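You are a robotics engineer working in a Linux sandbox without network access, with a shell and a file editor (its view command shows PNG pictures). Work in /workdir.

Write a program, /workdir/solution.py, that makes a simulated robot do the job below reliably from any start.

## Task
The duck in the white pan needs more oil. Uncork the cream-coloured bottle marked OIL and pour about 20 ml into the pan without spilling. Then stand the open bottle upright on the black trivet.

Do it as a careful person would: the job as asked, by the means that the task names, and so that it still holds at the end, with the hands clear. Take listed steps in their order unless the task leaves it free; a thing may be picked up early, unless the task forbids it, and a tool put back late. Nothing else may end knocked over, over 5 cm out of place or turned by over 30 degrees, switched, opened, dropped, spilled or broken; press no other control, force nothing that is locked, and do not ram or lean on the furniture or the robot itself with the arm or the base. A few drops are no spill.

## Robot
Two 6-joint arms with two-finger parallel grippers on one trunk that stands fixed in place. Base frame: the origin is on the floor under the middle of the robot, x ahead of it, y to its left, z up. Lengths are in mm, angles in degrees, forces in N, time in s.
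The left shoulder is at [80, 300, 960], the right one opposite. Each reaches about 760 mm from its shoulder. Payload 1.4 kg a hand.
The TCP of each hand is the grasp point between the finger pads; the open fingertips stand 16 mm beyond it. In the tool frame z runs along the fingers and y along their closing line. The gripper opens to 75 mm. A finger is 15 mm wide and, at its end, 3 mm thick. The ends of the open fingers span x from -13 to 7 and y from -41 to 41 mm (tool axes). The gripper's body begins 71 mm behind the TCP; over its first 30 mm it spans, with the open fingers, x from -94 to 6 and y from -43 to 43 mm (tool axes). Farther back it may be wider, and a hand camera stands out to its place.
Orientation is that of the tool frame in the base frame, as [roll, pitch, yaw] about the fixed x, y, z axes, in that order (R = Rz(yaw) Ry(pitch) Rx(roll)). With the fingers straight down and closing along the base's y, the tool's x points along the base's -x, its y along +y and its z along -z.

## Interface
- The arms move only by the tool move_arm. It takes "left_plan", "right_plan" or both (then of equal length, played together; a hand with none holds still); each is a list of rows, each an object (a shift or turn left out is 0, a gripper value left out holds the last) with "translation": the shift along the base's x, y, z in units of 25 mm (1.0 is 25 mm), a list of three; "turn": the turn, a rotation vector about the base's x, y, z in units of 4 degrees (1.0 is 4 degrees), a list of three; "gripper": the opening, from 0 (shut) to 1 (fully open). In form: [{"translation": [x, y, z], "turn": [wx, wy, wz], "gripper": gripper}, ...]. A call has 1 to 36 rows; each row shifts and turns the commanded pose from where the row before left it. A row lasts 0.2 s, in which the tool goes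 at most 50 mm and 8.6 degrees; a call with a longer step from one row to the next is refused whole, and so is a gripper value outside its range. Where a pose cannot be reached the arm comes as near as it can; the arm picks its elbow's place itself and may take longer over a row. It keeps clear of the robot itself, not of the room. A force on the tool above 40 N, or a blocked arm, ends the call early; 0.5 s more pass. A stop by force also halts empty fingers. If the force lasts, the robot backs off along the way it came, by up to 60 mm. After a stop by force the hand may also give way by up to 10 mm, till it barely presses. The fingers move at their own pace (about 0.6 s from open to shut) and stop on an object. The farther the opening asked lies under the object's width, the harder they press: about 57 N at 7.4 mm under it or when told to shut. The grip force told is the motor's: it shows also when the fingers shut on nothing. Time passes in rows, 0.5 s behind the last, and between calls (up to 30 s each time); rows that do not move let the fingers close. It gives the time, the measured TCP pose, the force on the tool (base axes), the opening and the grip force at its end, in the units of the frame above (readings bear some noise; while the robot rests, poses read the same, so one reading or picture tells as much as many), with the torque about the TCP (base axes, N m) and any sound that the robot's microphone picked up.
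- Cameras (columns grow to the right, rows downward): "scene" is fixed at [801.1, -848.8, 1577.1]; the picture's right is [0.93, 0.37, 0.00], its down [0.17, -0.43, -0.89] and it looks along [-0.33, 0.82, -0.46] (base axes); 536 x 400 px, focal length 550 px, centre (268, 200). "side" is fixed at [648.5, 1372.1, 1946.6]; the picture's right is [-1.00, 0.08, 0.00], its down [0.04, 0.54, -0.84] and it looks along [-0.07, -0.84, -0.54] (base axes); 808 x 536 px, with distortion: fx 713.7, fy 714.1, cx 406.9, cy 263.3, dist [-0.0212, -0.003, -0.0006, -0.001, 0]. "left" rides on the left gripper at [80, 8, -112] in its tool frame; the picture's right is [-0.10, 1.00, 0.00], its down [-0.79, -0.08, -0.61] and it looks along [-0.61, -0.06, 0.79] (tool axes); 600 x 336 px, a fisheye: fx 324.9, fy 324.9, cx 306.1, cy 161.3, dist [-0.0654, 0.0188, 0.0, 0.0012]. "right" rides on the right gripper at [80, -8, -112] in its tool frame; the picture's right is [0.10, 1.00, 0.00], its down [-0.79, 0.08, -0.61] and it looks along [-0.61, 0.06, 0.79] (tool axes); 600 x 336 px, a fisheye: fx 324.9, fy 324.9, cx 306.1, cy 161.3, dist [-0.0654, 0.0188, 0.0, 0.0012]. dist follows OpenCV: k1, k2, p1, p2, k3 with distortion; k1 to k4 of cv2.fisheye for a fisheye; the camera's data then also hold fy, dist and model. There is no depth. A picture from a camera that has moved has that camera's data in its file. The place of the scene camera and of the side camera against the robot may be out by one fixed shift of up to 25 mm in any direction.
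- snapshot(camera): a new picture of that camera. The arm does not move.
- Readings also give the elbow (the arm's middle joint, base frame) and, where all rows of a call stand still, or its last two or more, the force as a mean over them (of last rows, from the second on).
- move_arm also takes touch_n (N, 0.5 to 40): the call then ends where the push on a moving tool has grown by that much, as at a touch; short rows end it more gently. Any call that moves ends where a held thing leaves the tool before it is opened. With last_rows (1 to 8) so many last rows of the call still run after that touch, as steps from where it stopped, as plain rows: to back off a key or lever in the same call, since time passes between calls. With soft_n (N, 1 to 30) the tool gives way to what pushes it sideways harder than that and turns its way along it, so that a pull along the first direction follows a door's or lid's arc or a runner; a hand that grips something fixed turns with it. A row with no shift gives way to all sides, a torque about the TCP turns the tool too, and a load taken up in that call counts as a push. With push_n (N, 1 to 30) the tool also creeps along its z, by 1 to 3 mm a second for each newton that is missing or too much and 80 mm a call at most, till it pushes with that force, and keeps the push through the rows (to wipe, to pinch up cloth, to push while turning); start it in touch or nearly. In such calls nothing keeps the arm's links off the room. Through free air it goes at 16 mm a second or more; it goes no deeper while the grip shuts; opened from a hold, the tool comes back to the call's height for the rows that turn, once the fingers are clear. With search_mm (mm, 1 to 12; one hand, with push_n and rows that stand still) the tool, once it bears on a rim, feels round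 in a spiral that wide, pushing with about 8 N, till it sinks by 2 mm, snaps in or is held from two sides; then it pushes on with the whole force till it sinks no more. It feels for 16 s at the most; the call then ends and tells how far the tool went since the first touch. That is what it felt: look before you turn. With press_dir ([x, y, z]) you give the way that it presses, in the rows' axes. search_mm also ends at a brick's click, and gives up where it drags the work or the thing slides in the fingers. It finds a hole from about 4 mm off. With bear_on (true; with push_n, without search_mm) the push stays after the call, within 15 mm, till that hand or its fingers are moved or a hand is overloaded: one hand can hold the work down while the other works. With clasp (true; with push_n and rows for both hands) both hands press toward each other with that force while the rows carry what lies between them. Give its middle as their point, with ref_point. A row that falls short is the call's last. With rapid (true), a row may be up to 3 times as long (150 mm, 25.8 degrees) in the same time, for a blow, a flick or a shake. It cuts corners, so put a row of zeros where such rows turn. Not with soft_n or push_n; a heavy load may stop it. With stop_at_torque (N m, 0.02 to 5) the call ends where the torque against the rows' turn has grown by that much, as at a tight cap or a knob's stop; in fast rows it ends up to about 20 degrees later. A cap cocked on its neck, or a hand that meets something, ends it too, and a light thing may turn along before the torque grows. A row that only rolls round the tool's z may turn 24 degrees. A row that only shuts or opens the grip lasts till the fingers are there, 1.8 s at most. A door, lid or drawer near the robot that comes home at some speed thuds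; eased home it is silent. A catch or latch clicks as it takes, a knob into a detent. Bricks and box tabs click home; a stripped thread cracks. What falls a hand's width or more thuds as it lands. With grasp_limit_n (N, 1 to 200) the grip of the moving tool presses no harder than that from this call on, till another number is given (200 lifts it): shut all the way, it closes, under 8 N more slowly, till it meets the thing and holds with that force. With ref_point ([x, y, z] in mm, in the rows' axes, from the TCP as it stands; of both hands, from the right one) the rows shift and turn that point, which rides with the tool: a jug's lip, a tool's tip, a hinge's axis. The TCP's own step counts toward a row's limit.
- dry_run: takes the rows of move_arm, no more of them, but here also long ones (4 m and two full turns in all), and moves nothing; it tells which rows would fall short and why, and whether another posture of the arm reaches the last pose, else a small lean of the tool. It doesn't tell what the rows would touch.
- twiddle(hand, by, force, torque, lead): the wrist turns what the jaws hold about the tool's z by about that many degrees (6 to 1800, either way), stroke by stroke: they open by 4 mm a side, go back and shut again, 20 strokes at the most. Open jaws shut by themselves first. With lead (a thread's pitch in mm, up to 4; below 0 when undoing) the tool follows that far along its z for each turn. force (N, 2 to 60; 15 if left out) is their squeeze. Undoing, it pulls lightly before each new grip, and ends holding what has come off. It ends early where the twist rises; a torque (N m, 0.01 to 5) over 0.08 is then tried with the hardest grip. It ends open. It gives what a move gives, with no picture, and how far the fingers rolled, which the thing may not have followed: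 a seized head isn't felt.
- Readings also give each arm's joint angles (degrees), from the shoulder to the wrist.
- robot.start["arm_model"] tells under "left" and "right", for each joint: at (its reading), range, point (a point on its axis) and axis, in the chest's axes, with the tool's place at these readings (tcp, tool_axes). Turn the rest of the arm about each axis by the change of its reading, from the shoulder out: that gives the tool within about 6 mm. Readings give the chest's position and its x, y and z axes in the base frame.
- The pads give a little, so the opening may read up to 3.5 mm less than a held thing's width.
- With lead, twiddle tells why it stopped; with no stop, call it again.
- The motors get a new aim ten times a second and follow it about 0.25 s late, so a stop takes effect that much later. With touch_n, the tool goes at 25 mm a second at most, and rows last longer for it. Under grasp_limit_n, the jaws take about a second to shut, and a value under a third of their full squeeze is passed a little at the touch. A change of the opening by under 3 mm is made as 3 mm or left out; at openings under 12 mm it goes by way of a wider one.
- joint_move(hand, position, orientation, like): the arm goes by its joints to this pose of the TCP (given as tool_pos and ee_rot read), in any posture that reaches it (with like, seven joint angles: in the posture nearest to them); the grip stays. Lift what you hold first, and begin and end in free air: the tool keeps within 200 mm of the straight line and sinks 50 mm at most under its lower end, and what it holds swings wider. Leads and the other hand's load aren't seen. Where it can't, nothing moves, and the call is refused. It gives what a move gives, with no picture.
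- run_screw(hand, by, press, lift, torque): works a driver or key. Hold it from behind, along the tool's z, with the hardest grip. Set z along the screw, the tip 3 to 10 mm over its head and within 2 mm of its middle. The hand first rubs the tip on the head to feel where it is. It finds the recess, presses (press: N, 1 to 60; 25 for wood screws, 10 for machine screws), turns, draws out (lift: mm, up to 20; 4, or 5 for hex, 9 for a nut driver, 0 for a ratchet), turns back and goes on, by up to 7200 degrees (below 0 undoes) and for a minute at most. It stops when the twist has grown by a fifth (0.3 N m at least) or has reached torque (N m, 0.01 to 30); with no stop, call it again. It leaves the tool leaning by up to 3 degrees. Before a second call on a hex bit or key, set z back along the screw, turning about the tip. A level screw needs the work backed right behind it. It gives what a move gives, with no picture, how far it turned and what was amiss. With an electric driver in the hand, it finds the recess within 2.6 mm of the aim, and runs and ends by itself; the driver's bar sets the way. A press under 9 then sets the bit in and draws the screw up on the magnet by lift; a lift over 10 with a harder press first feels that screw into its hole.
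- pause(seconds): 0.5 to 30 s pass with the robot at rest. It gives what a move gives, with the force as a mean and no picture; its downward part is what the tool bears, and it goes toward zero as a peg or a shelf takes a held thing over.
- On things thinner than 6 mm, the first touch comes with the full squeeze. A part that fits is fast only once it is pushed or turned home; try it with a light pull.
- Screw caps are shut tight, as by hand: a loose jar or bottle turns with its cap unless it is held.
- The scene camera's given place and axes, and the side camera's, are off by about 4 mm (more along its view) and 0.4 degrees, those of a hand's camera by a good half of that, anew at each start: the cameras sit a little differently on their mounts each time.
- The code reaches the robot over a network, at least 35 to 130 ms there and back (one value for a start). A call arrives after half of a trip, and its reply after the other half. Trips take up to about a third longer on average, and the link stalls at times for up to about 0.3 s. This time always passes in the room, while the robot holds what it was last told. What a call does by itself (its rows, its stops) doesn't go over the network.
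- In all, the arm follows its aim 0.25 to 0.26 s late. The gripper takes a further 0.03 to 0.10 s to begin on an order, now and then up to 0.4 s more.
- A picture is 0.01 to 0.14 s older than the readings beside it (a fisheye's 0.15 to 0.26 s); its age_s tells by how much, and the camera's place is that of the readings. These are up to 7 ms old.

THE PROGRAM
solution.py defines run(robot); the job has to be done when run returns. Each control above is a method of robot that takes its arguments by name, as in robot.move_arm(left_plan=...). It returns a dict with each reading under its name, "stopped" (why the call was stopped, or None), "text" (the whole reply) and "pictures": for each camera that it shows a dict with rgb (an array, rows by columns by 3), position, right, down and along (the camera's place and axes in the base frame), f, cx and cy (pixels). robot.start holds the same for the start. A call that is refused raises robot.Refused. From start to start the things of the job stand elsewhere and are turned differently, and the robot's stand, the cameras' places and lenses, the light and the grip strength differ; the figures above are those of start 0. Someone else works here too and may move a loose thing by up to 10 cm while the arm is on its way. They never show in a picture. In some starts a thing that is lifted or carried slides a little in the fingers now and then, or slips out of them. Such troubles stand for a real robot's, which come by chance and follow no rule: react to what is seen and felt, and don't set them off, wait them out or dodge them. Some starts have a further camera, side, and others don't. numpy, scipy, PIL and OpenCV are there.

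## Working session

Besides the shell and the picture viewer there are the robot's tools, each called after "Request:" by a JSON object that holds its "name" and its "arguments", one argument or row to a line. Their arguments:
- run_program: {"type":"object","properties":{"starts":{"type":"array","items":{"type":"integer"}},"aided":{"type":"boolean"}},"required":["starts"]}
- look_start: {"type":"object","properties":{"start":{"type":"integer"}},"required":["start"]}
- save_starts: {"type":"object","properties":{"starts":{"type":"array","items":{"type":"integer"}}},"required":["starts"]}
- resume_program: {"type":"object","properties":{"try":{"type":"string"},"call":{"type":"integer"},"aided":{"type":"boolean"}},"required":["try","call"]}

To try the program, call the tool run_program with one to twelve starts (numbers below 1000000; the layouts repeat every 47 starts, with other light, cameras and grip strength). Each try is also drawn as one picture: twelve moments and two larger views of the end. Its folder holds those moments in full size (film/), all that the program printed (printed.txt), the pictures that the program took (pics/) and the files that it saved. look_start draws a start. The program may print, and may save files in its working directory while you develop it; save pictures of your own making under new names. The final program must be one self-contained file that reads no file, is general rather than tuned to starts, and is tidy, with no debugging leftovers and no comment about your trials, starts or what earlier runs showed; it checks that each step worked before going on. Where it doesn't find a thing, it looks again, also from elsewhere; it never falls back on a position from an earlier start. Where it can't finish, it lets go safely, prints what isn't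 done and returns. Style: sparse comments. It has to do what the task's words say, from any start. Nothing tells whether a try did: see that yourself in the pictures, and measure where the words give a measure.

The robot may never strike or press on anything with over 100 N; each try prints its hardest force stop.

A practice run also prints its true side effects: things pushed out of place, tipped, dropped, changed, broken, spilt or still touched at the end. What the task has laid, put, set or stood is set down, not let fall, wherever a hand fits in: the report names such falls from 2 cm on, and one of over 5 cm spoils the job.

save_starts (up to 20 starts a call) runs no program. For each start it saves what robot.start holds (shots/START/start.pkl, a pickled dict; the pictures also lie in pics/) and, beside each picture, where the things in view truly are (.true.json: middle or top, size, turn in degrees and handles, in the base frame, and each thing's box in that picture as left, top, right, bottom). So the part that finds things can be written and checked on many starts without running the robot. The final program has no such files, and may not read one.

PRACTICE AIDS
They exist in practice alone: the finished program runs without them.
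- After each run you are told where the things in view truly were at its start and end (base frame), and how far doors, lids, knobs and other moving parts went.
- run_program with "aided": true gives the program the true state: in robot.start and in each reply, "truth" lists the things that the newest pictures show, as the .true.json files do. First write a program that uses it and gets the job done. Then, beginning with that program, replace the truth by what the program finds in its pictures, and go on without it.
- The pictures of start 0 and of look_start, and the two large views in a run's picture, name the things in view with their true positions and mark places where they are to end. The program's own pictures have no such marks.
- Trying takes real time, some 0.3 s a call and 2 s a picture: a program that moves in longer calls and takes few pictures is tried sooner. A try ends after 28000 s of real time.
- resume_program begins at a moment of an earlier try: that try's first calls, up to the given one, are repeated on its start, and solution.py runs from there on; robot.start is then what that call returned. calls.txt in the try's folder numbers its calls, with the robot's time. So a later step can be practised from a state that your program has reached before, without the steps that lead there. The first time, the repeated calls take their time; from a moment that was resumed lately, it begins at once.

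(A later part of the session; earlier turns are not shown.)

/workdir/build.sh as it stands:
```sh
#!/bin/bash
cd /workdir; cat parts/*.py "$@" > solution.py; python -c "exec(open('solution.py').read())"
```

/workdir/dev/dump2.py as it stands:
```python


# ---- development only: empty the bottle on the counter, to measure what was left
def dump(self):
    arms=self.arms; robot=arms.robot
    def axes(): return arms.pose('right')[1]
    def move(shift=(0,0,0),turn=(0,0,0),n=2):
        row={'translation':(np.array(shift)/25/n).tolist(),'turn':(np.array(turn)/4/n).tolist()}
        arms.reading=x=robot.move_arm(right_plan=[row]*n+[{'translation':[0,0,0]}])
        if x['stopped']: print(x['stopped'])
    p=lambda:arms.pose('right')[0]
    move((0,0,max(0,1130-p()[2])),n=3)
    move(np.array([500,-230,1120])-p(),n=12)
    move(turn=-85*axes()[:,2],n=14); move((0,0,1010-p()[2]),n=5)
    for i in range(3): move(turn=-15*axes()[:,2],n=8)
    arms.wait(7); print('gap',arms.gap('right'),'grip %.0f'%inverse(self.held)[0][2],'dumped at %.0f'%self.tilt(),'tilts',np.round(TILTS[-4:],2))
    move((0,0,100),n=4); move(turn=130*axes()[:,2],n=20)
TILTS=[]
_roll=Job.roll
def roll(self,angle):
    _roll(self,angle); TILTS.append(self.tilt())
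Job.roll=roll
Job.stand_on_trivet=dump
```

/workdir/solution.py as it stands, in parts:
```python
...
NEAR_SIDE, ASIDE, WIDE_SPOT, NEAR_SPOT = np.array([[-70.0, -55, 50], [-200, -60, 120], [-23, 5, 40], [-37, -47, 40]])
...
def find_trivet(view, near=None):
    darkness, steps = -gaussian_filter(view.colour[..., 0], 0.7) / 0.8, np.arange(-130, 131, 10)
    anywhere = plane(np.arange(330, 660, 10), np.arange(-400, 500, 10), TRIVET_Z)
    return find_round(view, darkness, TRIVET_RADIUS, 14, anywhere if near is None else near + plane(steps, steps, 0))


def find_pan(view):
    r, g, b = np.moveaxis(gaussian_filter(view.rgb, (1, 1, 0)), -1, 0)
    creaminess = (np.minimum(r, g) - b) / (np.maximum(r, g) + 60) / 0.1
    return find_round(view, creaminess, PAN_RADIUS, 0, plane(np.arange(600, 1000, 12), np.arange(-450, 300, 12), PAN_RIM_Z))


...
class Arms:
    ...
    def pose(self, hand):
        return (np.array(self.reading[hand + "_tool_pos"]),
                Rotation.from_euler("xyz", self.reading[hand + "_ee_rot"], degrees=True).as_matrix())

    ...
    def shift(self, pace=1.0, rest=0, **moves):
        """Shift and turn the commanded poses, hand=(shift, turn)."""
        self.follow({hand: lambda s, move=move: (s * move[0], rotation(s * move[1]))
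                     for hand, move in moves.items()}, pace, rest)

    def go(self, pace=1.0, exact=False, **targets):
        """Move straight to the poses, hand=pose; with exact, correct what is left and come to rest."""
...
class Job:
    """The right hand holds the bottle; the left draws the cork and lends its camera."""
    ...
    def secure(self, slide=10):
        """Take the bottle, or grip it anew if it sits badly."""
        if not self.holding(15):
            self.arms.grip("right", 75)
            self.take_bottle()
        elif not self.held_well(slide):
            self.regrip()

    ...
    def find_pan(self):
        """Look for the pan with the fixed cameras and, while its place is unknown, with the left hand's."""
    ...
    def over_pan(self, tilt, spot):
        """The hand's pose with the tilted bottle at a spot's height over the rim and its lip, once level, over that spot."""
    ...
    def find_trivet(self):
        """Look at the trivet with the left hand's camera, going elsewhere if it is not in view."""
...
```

Request:
{"name": "run_program", "arguments": {
  "starts": [1045,1046,1047,1048,1049,1050,1051,1052,1053,1054]
}}

```text
start 1045: the program ran to its end; ended at 159 s after 106 calls; force stops 0; side effects: spilled 69 ml or g; oil is still touched; something was spilt; picture: runs/106_start1045/film.png
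truly, at the start (base frame, mm): oil bottle middle [402.0, -116.0, 976.0], turned -17.0 degrees; shallow casserole pan middle [770.0, -160.0, 934.0], turned -90.0 degrees; trivet top [435.0, 53.0, 918.0], turned 162.0 degrees; trivet middle [435.0, 53.0, 909.0], turned 162.0 degrees; cork stopper middle [402.0, -116.0, 1055.0], turned -17.0 degrees; steel mixing bowl middle [715.0, 350.0, 950.0], turned -90.0 degrees; top drawer unit drawer middle [640.0, 300.0, 777.0], slid to 0.0 (shut 0.0, open 635.0); right zone key middle [624.0, -300.0, 905.0], slid to -0.0 (shut 0.0, open 2.0)
truly, at the end (base frame, mm): oil bottle middle [521.0, -209.0, 1121.0], turned -57.0 degrees; shallow casserole pan middle [770.0, -160.0, 934.0], turned -90.0 degrees; trivet top [435.0, 53.0, 918.0], turned 162.0 degrees; cork stopper middle [463.0, 268.0, 913.0], turned 84.0 degrees; trivet middle [435.0, 53.0, 909.0], turned 162.0 degrees; middle zone key middle [624.0, -245.0, 905.0], slid to -0.0 (shut 0.0, open 2.0); left zone key middle [624.0, -190.0, 905.0], slid to -0.0 (shut 0.0, open 2.0); right zone key middle [624.0, -300.0, 905.0], slid to -0.0 (shut 0.0, open 2.0); duck piece middle [665.0, -186.0, 921.0], turned -90.0 degrees; plus key middle [624.0, -125.0, 905.0], slid to -0.0 (shut 0.0, open 2.0); duck piece middle [680.0, -240.0, 921.0], turned -90.0 degrees; duck piece middle [690.0, -204.0, 923.0], turned -90.0 degrees; duck piece middle [685.0, -157.0, 919.0], turned -90.0 degrees; duck piece middle [704.0, -258.0, 924.0], turned -90.0 degrees; minus key middle [624.0, -85.0, 905.0], slid to -0.0 (shut 0.0, open 2.0); duck piece middle [704.0, -220.0, 920.0], turned -90.0 degrees
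truly, parts that move: top drawer unit drawer slides from 0 (shut) to 635 (open) mm: 0 at the start, 0 to 0 on the way, 0 at the end; right zone key slides from 0 (shut) to 2 (open) mm: -0 at the start, -0 to -0 on the way, -0 at the end; left zone key slides from 0 (shut) to 2 (open) mm: -0 at the start, -0 to -0 on the way, -0 at the end; middle zone key slides from 0 (shut) to 2 (open) mm: -0 at the start, -0 to -0 on the way, -0 at the end; plus key slides from 0 (shut) to 2 (open) mm: -0 at the start, -0 to -0 on the way, -0 at the end; minus key slides from 0 (shut) to 2 (open) mm: -0 at the start, -0 to -0 on the way, -0 at the end; hob power key slides from 0 (shut) to 2 (open) mm: -0 at the start, -0 to -0 on the way, -0 at the end
gap 48.0 grip 74 dumped at 95 tilts []

start 1046: the program ran to its end; ended at 122 s after 79 calls; force stops 0; side effects: spilled 72 ml or g; oil is still touched; something was spilt; picture: runs/106_start1046/film.png
truly, at the start (base frame, mm): oil bottle middle [441.0, -158.0, 976.0], turned -95.0 degrees; shallow casserole pan middle [770.0, -60.0, 934.0], turned -90.0 degrees; trivet top [456.0, 154.0, 918.0], turned 66.0 degrees; trivet middle [456.0, 154.0, 909.0], turned 66.0 degrees; cork stopper middle [441.0, -158.0, 1055.0], turned -95.0 degrees; top drawer unit drawer middle [640.0, 400.0, 777.0], slid to 0.0 (shut 0.0, open 635.0); slotted turner middle [758.0, 267.0, 916.0], turned -2.0 degrees; steel mixing bowl middle [715.0, 450.0, 950.0], turned -90.0 degrees
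truly, at the end (base frame, mm): oil bottle middle [498.0, -216.0, 1108.0], turned -58.0 degrees; shallow casserole pan middle [770.0, -60.0, 934.0], turned -90.0 degrees; trivet top [456.0, 154.0, 918.0], turned 66.0 degrees; cork stopper middle [487.0, 361.0, 913.0], turned 98.0 degrees; trivet middle [456.0, 154.0, 909.0], turned 66.0 degrees; right zone key middle [624.0, -200.0, 905.0], slid to -0.0 (shut 0.0, open 2.0); middle zone key middle [624.0, -145.0, 905.0], slid to -0.0 (shut 0.0, open 2.0); steel mixing bowl middle [715.0, 450.0, 950.0], turned -90.0 degrees; duck piece middle [680.0, -140.0, 921.0], turned -90.0 degrees; left zone key middle [624.0, -90.0, 905.0], slid to -0.0 (shut 0.0, open 2.0); slotted turner middle [758.0, 267.0, 916.0], turned -2.0 degrees; top drawer unit drawer middle [640.0, 400.0, 777.0], slid to 0.0 (shut 0.0, open 635.0); duck piece middle [704.0, -158.0, 924.0], turned -90.0 degrees; duck piece middle [665.0, -86.0, 921.0], turned -90.0 degrees; duck piece middle [690.0, -104.0, 923.0], turned -90.0 degrees; duck piece middle [720.0, -168.0, 921.0], turned -90.0 degrees
truly, parts that move: top drawer unit drawer slides from 0 (shut) to 635 (open) mm: 0 at the start, 0 to 0 on the way, 0 at the end; right zone key slides from 0 (shut) to 2 (open) mm: -0 at the start, -0 to -0 on the way, -0 at the end; middle zone key slides from 0 (shut) to 2 (open) mm: -0 at the start, -0 to -0 on the way, -0 at the end; left zone key slides from 0 (shut) to 2 (open) mm: -0 at the start, -0 to -0 on the way, -0 at the end; plus key slides from 0 (shut) to 2 (open) mm: -0 at the start, -0 to -0 on the way, -0 at the end; minus key slides from 0 (shut) to 2 (open) mm: -0 at the start, -0 to -0 on the way, -0 at the end; hob power key slides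 from 0 (shut) to 2 (open) mm: -0 at the start, -0 to -0 on the way, -0 at the end
gap 48.4 grip 95 dumped at 96 tilts []

start 1047: the program ran to its end; ended at 110 s after 75 calls; force stops 0; side effects: spilled 34 ml or g; oil is still touched; something was spilt; picture: runs/106_start1047/film.png
truly, at the start (base frame, mm): oil bottle middle [420.0, -153.0, 976.0], turned 134.0 degrees; shallow casserole pan middle [770.0, -160.0, 934.0], turned -90.0 degrees; trivet top [429.0, 84.0, 918.0], turned -65.0 degrees; trivet middle [429.0, 84.0, 909.0], turned -65.0 degrees; cork stopper middle [420.0, -153.0, 1055.0], turned 134.0 degrees; steel mixing bowl middle [715.0, 350.0, 950.0], turned -90.0 degrees; top drawer unit drawer middle [640.0, 300.0, 777.0], slid to 0.0 (shut 0.0, open 635.0); right zone key middle [624.0, -300.0, 905.0], slid to -0.0 (shut 0.0, open 2.0)
truly, at the end (base frame, mm): oil bottle middle [508.0, -217.0, 1102.0], turned 116.0 degrees; shallow casserole pan middle [770.0, -160.0, 934.0], turned -90.0 degrees; trivet top [429.0, 84.0, 918.0], turned -65.0 degrees; cork stopper middle [458.0, 277.0, 912.0], turned -84.0 degrees; trivet middle [429.0, 84.0, 909.0], turned -65.0 degrees; middle zone key middle [624.0, -245.0, 905.0], slid to -0.0 (shut 0.0, open 2.0); left zone key middle [624.0, -190.0, 905.0], slid to -0.0 (shut 0.0, open 2.0); right zone key middle [624.0, -300.0, 905.0], slid to -0.0 (shut 0.0, open 2.0); duck piece middle [665.0, -186.0, 921.0], turned -90.0 degrees; plus key middle [624.0, -125.0, 905.0], slid to -0.0 (shut 0.0, open 2.0); duck piece middle [680.0, -240.0, 921.0], turned -90.0 degrees; duck piece middle [690.0, -204.0, 923.0], turned -90.0 degrees; duck piece middle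 [685.0, -157.0, 919.0], turned -90.0 degrees; minus key middle [624.0, -85.0, 905.0], slid to -0.0 (shut 0.0, open 2.0); duck piece middle [704.0, -258.0, 924.0], turned -90.0 degrees; duck piece middle [704.0, -220.0, 920.0], turned -90.0 degrees
truly, parts that move: top drawer unit drawer slides from 0 (shut) to 635 (open) mm: 0 at the start, 0 to 0 on the way, 0 at the end; right zone key slides from 0 (shut) to 2 (open) mm: -0 at the start, -0 to -0 on the way, -0 at the end; middle zone key slides from 0 (shut) to 2 (open) mm: -0 at the start, -0 to -0 on the way, -0 at the end; left zone key slides from 0 (shut) to 2 (open) mm: -0 at the start, -0 to -0 on the way, -0 at the end; plus key slides from 0 (shut) to 2 (open) mm: -0 at the start, -0 to -0 on the way, -0 at the end; minus key slides from 0 (shut) to 2 (open) mm: -0 at the start, -0 to -0 on the way, -0 at the end; hob power key slides from 0 (shut) to 2 (open) mm: -0 at the start, -0 to -0 on the way, -0 at the end
gap 48.6 grip 85 dumped at 95 tilts []

start 1048: the program ran to its end; ended at 114 s after 74 calls; force stops 0; side effects: spilled 50 ml or g; oil is still touched; something was spilt; picture: runs/106_start1048/film.png
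truly, at the start (base frame, mm): oil bottle middle [543.0, -238.0, 976.0], turned -144.0 degrees; shallow casserole pan middle [770.0, -160.0, 934.0], turned -90.0 degrees; trivet top [429.0, 104.0, 918.0], turned 174.0 degrees; trivet middle [429.0, 104.0, 909.0], turned 174.0 degrees; cork stopper middle [543.0, -238.0, 1055.0], turned -144.0 degrees; steel mixing bowl middle [715.0, 350.0, 950.0], turned -90.0 degrees; top drawer unit drawer middle [640.0, 300.0, 777.0], slid to 0.0 (shut 0.0, open 635.0); right zone key middle [624.0, -300.0, 905.0], slid to -0.0 (shut 0.0, open 2.0)
truly, at the end (base frame, mm): oil bottle middle [505.0, -216.0, 1102.0], turned -145.0 degrees; shallow casserole pan middle [770.0, -160.0, 934.0], turned -90.0 degrees; trivet top [429.0, 104.0, 918.0], turned 174.0 degrees; cork stopper middle [440.0, 317.0, 913.0], turned 6.0 degrees; trivet middle [429.0, 104.0, 909.0], turned 174.0 degrees; middle zone key middle [624.0, -245.0, 905.0], slid to -0.0 (shut 0.0, open 2.0); left zone key middle [624.0, -190.0, 905.0], slid to -0.0 (shut 0.0, open 2.0); right zone key middle [624.0, -300.0, 905.0], slid to -0.0 (shut 0.0, open 2.0); duck piece middle [665.0, -186.0, 921.0], turned -90.0 degrees; plus key middle [624.0, -125.0, 905.0], slid to -0.0 (shut 0.0, open 2.0); duck piece middle [680.0, -240.0, 921.0], turned -90.0 degrees; duck piece middle [690.0, -204.0, 923.0], turned -90.0 degrees; duck piece middle [685.0, -157.0, 919.0], turned -90.0 degrees; minus key middle [624.0, -85.0, 905.0], slid to -0.0 (shut 0.0, open 2.0); duck piece middle [704.0, -258.0, 924.0], turned -90.0 degrees; duck piece middle [704.0, -220.0, 920.0], turned -90.0 degrees
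truly, parts that move: top drawer unit drawer slides from 0 (shut) to 635 (open) mm: 0 at the start, 0 to 0 on the way, 0 at the end; right zone key slides from 0 (shut) to 2 (open) mm: -0 at the start, -0 to -0 on the way, -0 at the end; middle zone key slides from 0 (shut) to 2 (open) mm: -0 at the start, -0 to -0 on the way, -0 at the end; left zone key slides from 0 (shut) to 2 (open) mm: -0 at the start, -0 to -0 on the way, -0 at the end; plus key slides from 0 (shut) to 2 (open) mm: -0 at the start, -0 to -0 on the way, -0 at the end; minus key slides from 0 (shut) to 2 (open) mm: -0 at the start, -0 to -0 on the way, -0 at the end; hob power key slides from 0 (shut) to 2 (open) mm: -0 at the start, -0 to -0 on the way, -0 at the end
gap 42.7 grip 86 dumped at 96 tilts []

start 1049: the program ran to its end; ended at 109 s after 76 calls; force stops 0; side effects: spilled 47 ml or g; oil is still touched; something was spilt; picture: runs/106_start1049/film.png
truly, at the start (base frame, mm): oil bottle middle [439.0, -269.0, 976.0], turned 136.0 degrees; shallow casserole pan middle [820.0, -210.0, 934.0], turned -90.0 degrees; trivet top [453.0, -52.0, 918.0], turned -6.0 degrees; cork stopper middle [439.0, -269.0, 1055.0], turned 136.0 degrees; trivet middle [453.0, -52.0, 909.0], turned -6.0 degrees; right zone key middle [674.0, -350.0, 905.0], slid to -0.0 (shut 0.0, open 2.0); middle zone key middle [674.0, -295.0, 905.0], slid to -0.0 (shut 0.0, open 2.0); top drawer unit drawer middle [690.0, 250.0, 777.0], slid to 0.0 (shut 0.0, open 635.0); left zone key middle [674.0, -240.0, 905.0], slid to -0.0 (shut 0.0, open 2.0); top pan drawer unit pan drawer middle [689.0, -450.0, 776.0], slid to 0.0 (shut 0.0, open 635.0); plus key middle [674.0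, -175.0, 905.0], slid to -0.0 (shut 0.0, open 2.0); duck piece middle [715.0, -236.0, 921.0], turned -90.0 degrees; duck piece middle [730.0, -290.0, 921.0], turned -90.0 degrees; minus key middle [674.0, -135.0, 905.0], slid to -0.0 (shut 0.0, open 2.0)
truly, at the end (base frame, mm): oil bottle middle [504.0, -219.0, 1108.0], turned 120.0 degrees; shallow casserole pan middle [820.0, -210.0, 934.0], turned -90.0 degrees; trivet top [453.0, -52.0, 918.0], turned -6.0 degrees; cork stopper middle [473.0, 171.0, 911.0], turned -106.0 degrees; trivet middle [453.0, -52.0, 909.0], turned -6.0 degrees; left zone key middle [674.0, -240.0, 905.0], slid to -0.0 (shut 0.0, open 2.0); plus key middle [674.0, -175.0, 905.0], slid to -0.0 (shut 0.0, open 2.0); middle zone key middle [674.0, -295.0, 905.0], slid to -0.0 (shut 0.0, open 2.0); minus key middle [674.0, -135.0, 905.0], slid to -0.0 (shut 0.0, open 2.0); duck piece middle [715.0, -236.0, 921.0], turned -90.0 degrees; right zone key middle [674.0, -350.0, 905.0], slid to -0.0 (shut 0.0, open 2.0); duck piece middle [718.0, -146.0, 924.0], turned -90.0 degrees; duck piece middle [735.0, -207.0, 919.0], turned -90.0 degrees; hob power key middle [674.0, -90.0, 905.0], slid to -0.0 (shut 0.0, open 2.0); duck piece middle [730.0, -290.0, 921.0], turned -90.0 degrees; duck piece middle [740.0, -254.0, 923.0], turned -90.0 degrees
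truly, parts that move: right zone key slides from 0 (shut) to 2 (open) mm: -0 at the start, -0 to -0 on the way, -0 at the end; middle zone key slides from 0 (shut) to 2 (open) mm: -0 at the start, -0 to -0 on the way, -0 at the end; top drawer unit drawer slides from 0 (shut) to 635 (open) mm: 0 at the start, 0 to 0 on the way, 0 at the end; left zone key slides from 0 (shut) to 2 (open) mm: -0 at the start, -0 to -0 on the way, -0 at the end; top pan drawer unit pan drawer slides from 0 (shut) to 635 (open) mm: 0 at the start, 0 to 0 on the way, 0 at the end; plus key slides from 0 (shut) to 2 (open) mm: -0 at the start, -0 to -0 on the way, -0 at the end; minus key slides from 0 (shut) to 2 (open) mm: -0 at the start, -0 to -0 on the way, -0 at the end; hob power key slides from 0 (shut) to 2 (open) mm: -0 at the start, -0 to -0 on the way, -0 at the end
gap 48.6 grip 87 dumped at 96 tilts []

start 1050: the program ran to its end; ended at 113 s after 73 calls; force stops 0; side effects: spilled 52 ml or g; oil is still touched; something was spilt; picture: runs/106_start1050/film.png
truly, at the start (base frame, mm): oil bottle middle [502.0, -92.0, 976.0], turned 103.0 degrees; shallow casserole pan middle [770.0, -60.0, 934.0], turned -90.0 degrees; trivet top [438.0, 88.0, 918.0], turned -78.0 degrees; trivet middle [438.0, 88.0, 909.0], turned -78.0 degrees; hob power key middle [624.0, 60.0, 905.0], slid to -0.0 (shut 0.0, open 2.0); top drawer unit drawer middle [640.0, 400.0, 777.0], slid to 0.0 (shut 0.0, open 635.0); slotted turner middle [758.0, 267.0, 916.0], turned -2.0 degrees; cork stopper middle [502.0, -92.0, 1055.0], turned 103.0 degrees; steel mixing bowl middle [715.0, 450.0, 950.0], turned -90.0 degrees; minus key middle [624.0, 15.0, 905.0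], slid to -0.0 (shut 0.0, open 2.0)
truly, at the end (base frame, mm): oil bottle middle [498.0, -221.0, 1113.0], turned 121.0 degrees; shallow casserole pan middle [770.0, -60.0, 934.0], turned -90.0 degrees; trivet top [438.0, 88.0, 918.0], turned -78.0 degrees; cork stopper middle [465.0, 284.0, 911.0], turned -102.0 degrees; trivet middle [438.0, 88.0, 909.0], turned -78.0 degrees; right zone key middle [624.0, -200.0, 905.0], slid to -0.0 (shut 0.0, open 2.0); middle zone key middle [624.0, -145.0, 905.0], slid to -0.0 (shut 0.0, open 2.0); duck piece middle [680.0, -140.0, 921.0], turned -90.0 degrees; left zone key middle [624.0, -90.0, 905.0], slid to -0.0 (shut 0.0, open 2.0); duck piece middle [704.0, -158.0, 924.0], turned -90.0 degrees; duck piece middle [665.0, -86.0, 921.0], turned -90.0 degrees; duck piece middle [690.0, -104.0, 923.0], turned -90.0 degrees; duck piece middle [720.0, -168.0, 921.0], turned -90.0 degrees; duck piece middle [704.0, -120.0, 920.0], turned -90.0 degrees; duck piece middle [728.0, -144.0, 922.0], turned -90.0 degrees; slotted turner middle [758.0, 267.0, 916.0], turned -2.0 degrees
truly, parts that move: hob power key slides from 0 (shut) to 2 (open) mm: -0 at the start, -0 to -0 on the way, -0 at the end; top drawer unit drawer slides from 0 (shut) to 635 (open) mm: 0 at the start, 0 to 0 on the way, 0 at the end; minus key slides from 0 (shut) to 2 (open) mm: -0 at the start, -0 to -0 on the way, -0 at the end; right zone key slides from 0 (shut) to 2 (open) mm: -0 at the start, -0 to -0 on the way, -0 at the end; middle zone key slides from 0 (shut) to 2 (open) mm: -0 at the start, -0 to -0 on the way, -0 at the end; left zone key slides from 0 (shut) to 2 (open) mm: -0 at the start, -0 to -0 on the way, -0 at the end; plus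 key slides from 0 (shut) to 2 (open) mm: -0 at the start, -0 to -0 on the way, -0 at the end
gap 48.5 grip 83 dumped at 98 tilts []

start 1051: the program ran to its end; ended at 118 s after 68 calls; force stops 0; side effects: spilled 70 ml or g; oil is still touched; something was spilt; picture: runs/106_start1051/film.png
truly, at the start (base frame, mm): oil bottle middle [417.0, -194.0, 976.0], turned -1.0 degrees; shallow casserole pan middle [770.0, -160.0, 934.0], turned -90.0 degrees; trivet top [423.0, 123.0, 918.0], turned -148.0 degrees; trivet middle [423.0, 123.0, 909.0], turned -148.0 degrees; cork stopper middle [417.0, -194.0, 1055.0], turned -1.0 degrees; steel mixing bowl middle [715.0, 350.0, 950.0], turned -90.0 degrees; top drawer unit drawer middle [640.0, 300.0, 777.0], slid to 0.0 (shut 0.0, open 635.0); right zone key middle [624.0, -300.0, 905.0], slid to -0.0 (shut 0.0, open 2.0)
truly, at the end (base frame, mm): oil bottle middle [494.0, -218.0, 1122.0], turned 36.0 degrees; shallow casserole pan middle [770.0, -160.0, 934.0], turned -90.0 degrees; trivet top [423.0, 123.0, 918.0], turned -148.0 degrees; cork stopper middle [432.0, 326.0, 913.0], turned -175.0 degrees; trivet middle [423.0, 123.0, 909.0], turned -148.0 degrees; middle zone key middle [624.0, -245.0, 905.0], slid to -0.0 (shut 0.0, open 2.0); left zone key middle [624.0, -190.0, 905.0], slid to -0.0 (shut 0.0, open 2.0); right zone key middle [624.0, -300.0, 905.0], slid to -0.0 (shut 0.0, open 2.0); duck piece middle [665.0, -186.0, 921.0], turned -90.0 degrees; plus key middle [624.0, -125.0, 905.0], slid to -0.0 (shut 0.0, open 2.0); duck piece middle [680.0, -240.0, 921.0], turned -90.0 degrees; duck piece middle [690.0, -204.0, 923.0], turned -90.0 degrees; duck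 piece middle [685.0, -157.0, 919.0], turned -90.0 degrees; minus key middle [624.0, -85.0, 905.0], slid to -0.0 (shut 0.0, open 2.0); duck piece middle [704.0, -258.0, 924.0], turned -90.0 degrees; duck piece middle [704.0, -220.0, 920.0], turned -90.0 degrees
truly, parts that move: top drawer unit drawer slides from 0 (shut) to 635 (open) mm: 0 at the start, 0 to 0 on the way, 0 at the end; right zone key slides from 0 (shut) to 2 (open) mm: -0 at the start, -0 to -0 on the way, -0 at the end; left zone key slides from 0 (shut) to 2 (open) mm: -0 at the start, -0 to -0 on the way, -0 at the end; middle zone key slides from 0 (shut) to 2 (open) mm: -0 at the start, -0 to -0 on the way, -0 at the end; plus key slides from 0 (shut) to 2 (open) mm: -0 at the start, -0 to -0 on the way, -0 at the end; minus key slides from 0 (shut) to 2 (open) mm: -0 at the start, -0 to -0 on the way, -0 at the end; hob power key slides from 0 (shut) to 2 (open) mm: -0 at the start, -0 to -0 on the way, -0 at the end
gap 42.6 grip 86 dumped at 96 tilts []

start 1052: the program ran to its end; ended at 113 s after 73 calls; force stops 0; side effects: spilled 45 ml or g; oil is still touched; something was spilt; picture: runs/106_start1052/film.png
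truly, at the start (base frame, mm): oil bottle middle [389.0, -152.0, 976.0], turned -60.0 degrees; shallow casserole pan middle [770.0, -60.0, 934.0], turned -90.0 degrees; trivet top [436.0, 58.0, 918.0], turned -11.0 degrees; trivet middle [436.0, 58.0, 909.0], turned -11.0 degrees; cork stopper middle [389.0, -152.0, 1055.0], turned -60.0 degrees; hob power key middle [624.0, 60.0, 905.0], slid to -0.0 (shut 0.0, open 2.0); top drawer unit drawer middle [640.0, 400.0, 777.0], slid to 0.0 (shut 0.0, open 635.0); slotted turner middle [758.0, 267.0, 916.0], turned -2.0 degrees; steel mixing bowl middle [715.0, 450.0, 950.0], turned -90.0 degrees; minus key middle [624.0, 15.0, 905.0], slid to -0.0 (shut 0.0, open 2.0)
truly, at the end (base frame, mm): oil bottle middle [504.0, -216.0, 1105.0], turned -62.0 degrees; shallow casserole pan middle [770.0, -60.0, 934.0], turned -90.0 degrees; trivet top [436.0, 58.0, 918.0], turned -11.0 degrees; cork stopper middle [451.0, 267.0, 913.0], turned 84.0 degrees; trivet middle [436.0, 58.0, 909.0], turned -11.0 degrees; right zone key middle [624.0, -200.0, 905.0], slid to -0.0 (shut 0.0, open 2.0); middle zone key middle [624.0, -145.0, 905.0], slid to -0.0 (shut 0.0, open 2.0); duck piece middle [680.0, -140.0, 921.0], turned -90.0 degrees; left zone key middle [624.0, -90.0, 905.0], slid to -0.0 (shut 0.0, open 2.0); duck piece middle [704.0, -158.0, 924.0], turned -90.0 degrees; duck piece middle [665.0, -86.0, 921.0], turned -90.0 degrees; duck piece middle [690.0, -104.0, 923.0], turned -90.0 degrees; duck piece middle [720.0, -168.0, 921.0], turned -90.0 degrees; duck piece middle [704.0, -120.0, 920.0], turned -90.0 degrees; duck piece middle [728.0, -144.0, 922.0], turned -90.0 degrees; hob power key middle [624.0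, 60.0, 905.0], slid to -0.0 (shut 0.0, open 2.0)
truly, parts that move: hob power key slides from 0 (shut) to 2 (open) mm: -0 at the start, -0 to -0 on the way, -0 at the end; top drawer unit drawer slides from 0 (shut) to 635 (open) mm: 0 at the start, 0 to 0 on the way, 0 at the end; minus key slides from 0 (shut) to 2 (open) mm: -0 at the start, -0 to -0 on the way, -0 at the end; right zone key slides from 0 (shut) to 2 (open) mm: -0 at the start, -0 to -0 on the way, -0 at the end; middle zone key slides from 0 (shut) to 2 (open) mm: -0 at the start, -0 to -0 on the way, -0 at the end; left zone key slides from 0 (shut) to 2 (open) mm: -0 at the start, -0 to -0 on the way, -0 at the end
gap 48.5 grip 86 dumped at 98 tilts []

start 1053: the program ran to its end; ended at 115 s after 73 calls; force stops 0; side effects: spilled 51 ml or g; oil is still touched; something was spilt; picture: runs/106_start1053/film.png
truly, at the start (base frame, mm): oil bottle middle [534.0, -78.0, 976.0], turned 120.0 degrees; shallow casserole pan middle [770.0, -10.0, 934.0], turned -90.0 degrees; trivet top [422.0, 168.0, 918.0], turned 48.0 degrees; trivet middle [422.0, 168.0, 909.0], turned 48.0 degrees; hob power key middle [624.0, 110.0, 905.0], slid to -0.0 (shut 0.0, open 2.0); minus key middle [624.0, 65.0, 905.0], slid to -0.0 (shut 0.0, open 2.0); slotted turner middle [758.0, 317.0, 916.0], turned -2.0 degrees; plus key middle [624.0, 25.0, 905.0], slid to -0.0 (shut 0.0, open 2.0); cork stopper middle [534.0, -78.0, 1055.0], turned 120.0 degrees; top drawer unit drawer middle [640.0, 450.0, 777.0], slid to 0.0 (shut 0.0, open 635.0)
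truly, at the end (base frame, mm): oil bottle middle [503.0, -216.0, 1111.0], turned 119.0 degrees; shallow casserole pan middle [770.0, -10.0, 934.0], turned -90.0 degrees; trivet top [422.0, 168.0, 918.0], turned 48.0 degrees; cork stopper middle [450.0, 383.0, 913.0], turned -75.0 degrees; trivet middle [422.0, 168.0, 909.0], turned 48.0 degrees; right zone key middle [624.0, -150.0, 905.0], slid to -0.0 (shut 0.0, open 2.0); middle zone key middle [624.0, -95.0, 905.0], slid to -0.0 (shut 0.0, open 2.0); duck piece middle [680.0, -90.0, 921.0], turned -90.0 degrees; duck piece middle [704.0, -108.0, 924.0], turned -90.0 degrees; left zone key middle [624.0, -40.0, 905.0], slid to -0.0 (shut 0.0, open 2.0); duck piece middle [720.0, -118.0, 921.0], turned -90.0 degrees; duck piece middle [665.0, -36.0, 921.0], turned -90.0 degrees; slotted turner middle [758.0, 317.0, 916.0], turned -2.0 degrees; duck piece middle [690.0, -54.0, 923.0], turned -90.0 degrees; duck piece middle [704.0, -70.0, 920.0], turned -90.0 degrees; top drawer unit drawer middle [640.0, 450.0, 777.0], slid to 0.0 (shut 0.0, open 635.0)
truly, parts that move: hob power key slides from 0 (shut) to 2 (open) mm: -0 at the start, -0 to -0 on the way, -0 at the end; minus key slides from 0 (shut) to 2 (open) mm: -0 at the start, -0 to -0 on the way, -0 at the end; plus key slides from 0 (shut) to 2 (open) mm: -0 at the start, -0 to -0 on the way, -0 at the end; top drawer unit drawer slides from 0 (shut) to 635 (open) mm: 0 at the start, 0 to 0 on the way, 0 at the end; right zone key slides from 0 (shut) to 2 (open) mm: -0 at the start, -0 to -0 on the way, -0 at the end; middle zone key slides from 0 (shut) to 2 (open) mm: -0 at the start, -0 to -0 on the way, -0 at the end; left zone key slides from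 0 (shut) to 2 (open) mm: -0 at the start, -0 to -0 on the way, -0 at the end; top pan drawer unit pan drawer slides from 0 (shut) to 635 (open) mm: 0 at the start, 0 to 0 on the way, 0 at the end
gap 48.5 grip 84 dumped at 98 tilts []

start 1054: the program ran to its end; ended at 126 s after 78 calls; force stops 0; side effects: spilled 41 ml or g; oil is still touched; something was spilt; picture: runs/106_start1054/film.png
truly, at the start (base frame, mm): oil bottle middle [399.0, -190.0, 976.0], turned -111.0 degrees; shallow casserole pan middle [770.0, -160.0, 934.0], turned -90.0 degrees; trivet top [448.0, 140.0, 918.0], turned -170.0 degrees; trivet middle [448.0, 140.0, 909.0], turned -170.0 degrees; cork stopper middle [399.0, -190.0, 1055.0], turned -111.0 degrees; top drawer unit drawer middle [640.0, 300.0, 777.0], slid to 0.0 (shut 0.0, open 635.0); steel mixing bowl middle [715.0, 350.0, 950.0], turned -90.0 degrees; right zone key middle [624.0, -300.0, 905.0], slid to -0.0 (shut 0.0, open 2.0)
truly, at the end (base frame, mm): oil bottle middle [492.0, -216.0, 1118.0], turned -56.0 degrees; shallow casserole pan middle [770.0, -160.0, 934.0], turned -90.0 degrees; trivet top [448.0, 140.0, 918.0], turned -170.0 degrees; cork stopper middle [449.0, 344.0, 913.0], turned 92.0 degrees; trivet middle [448.0, 140.0, 909.0], turned -170.0 degrees; middle zone key middle [624.0, -245.0, 905.0], slid to -0.0 (shut 0.0, open 2.0); left zone key middle [624.0, -190.0, 905.0], slid to -0.0 (shut 0.0, open 2.0); right zone key middle [624.0, -300.0, 905.0], slid to -0.0 (shut 0.0, open 2.0); duck piece middle [665.0, -186.0, 921.0], turned -90.0 degrees; plus key middle [624.0, -125.0, 905.0], slid to -0.0 (shut 0.0, open 2.0); duck piece middle [680.0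, -240.0, 921.0], turned -90.0 degrees; duck piece middle [690.0, -204.0, 923.0], turned -90.0 degrees; duck piece middle [685.0, -157.0, 919.0], turned -90.0 degrees; minus key middle [624.0, -85.0, 905.0], slid to -0.0 (shut 0.0, open 2.0); duck piece middle [704.0, -258.0, 924.0], turned -90.0 degrees; duck piece middle [704.0, -220.0, 920.0], turned -90.0 degrees
truly, parts that move: top drawer unit drawer slides from 0 (shut) to 635 (open) mm: 0 at the start, 0 to 0 on the way, 0 at the end; right zone key slides from 0 (shut) to 2 (open) mm: -0 at the start, -0 to -0 on the way, -0 at the end; middle zone key slides from 0 (shut) to 2 (open) mm: -0 at the start, -0 to -0 on the way, -0 at the end; left zone key slides from 0 (shut) to 2 (open) mm: -0 at the start, -0 to -0 on the way, -0 at the end; plus key slides from 0 (shut) to 2 (open) mm: -0 at the start, -0 to -0 on the way, -0 at the end; minus key slides from 0 (shut) to 2 (open) mm: -0 at the start, -0 to -0 on the way, -0 at the end; hob power key slides from 0 (shut) to 2 (open) mm: -0 at the start, -0 to -0 on the way, -0 at the end
gap 48.3 grip 92 dumped at 93 tilts []
```

```bash
cd /workdir; cat > dev/total.py <<'EOF'
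def no_pour(self):
    self.find_trivet(); self.secure(); self.find_pan()
    self.arms.go(0.8, right=self.over_pan(0, ASIDE))
    self.arms.shift(0.5, right=(np.zeros(3), -3 * self.arms.pose('right')[1][:, 2]))
Job.pour=no_pour
EOF
./build.sh dev/dump2.py dev/total.py; tail -3 solution.py; echo "run106 invalid (dump only to 96 deg); run107 = totals" >> dev/doses.txt
```

```text
    self.arms.go(0.8, right=self.over_pan(0, ASIDE))
    self.arms.shift(0.5, right=(np.zeros(3), -3 * self.arms.pose('right')[1][:, 2]))
Job.pour=no_pour
```

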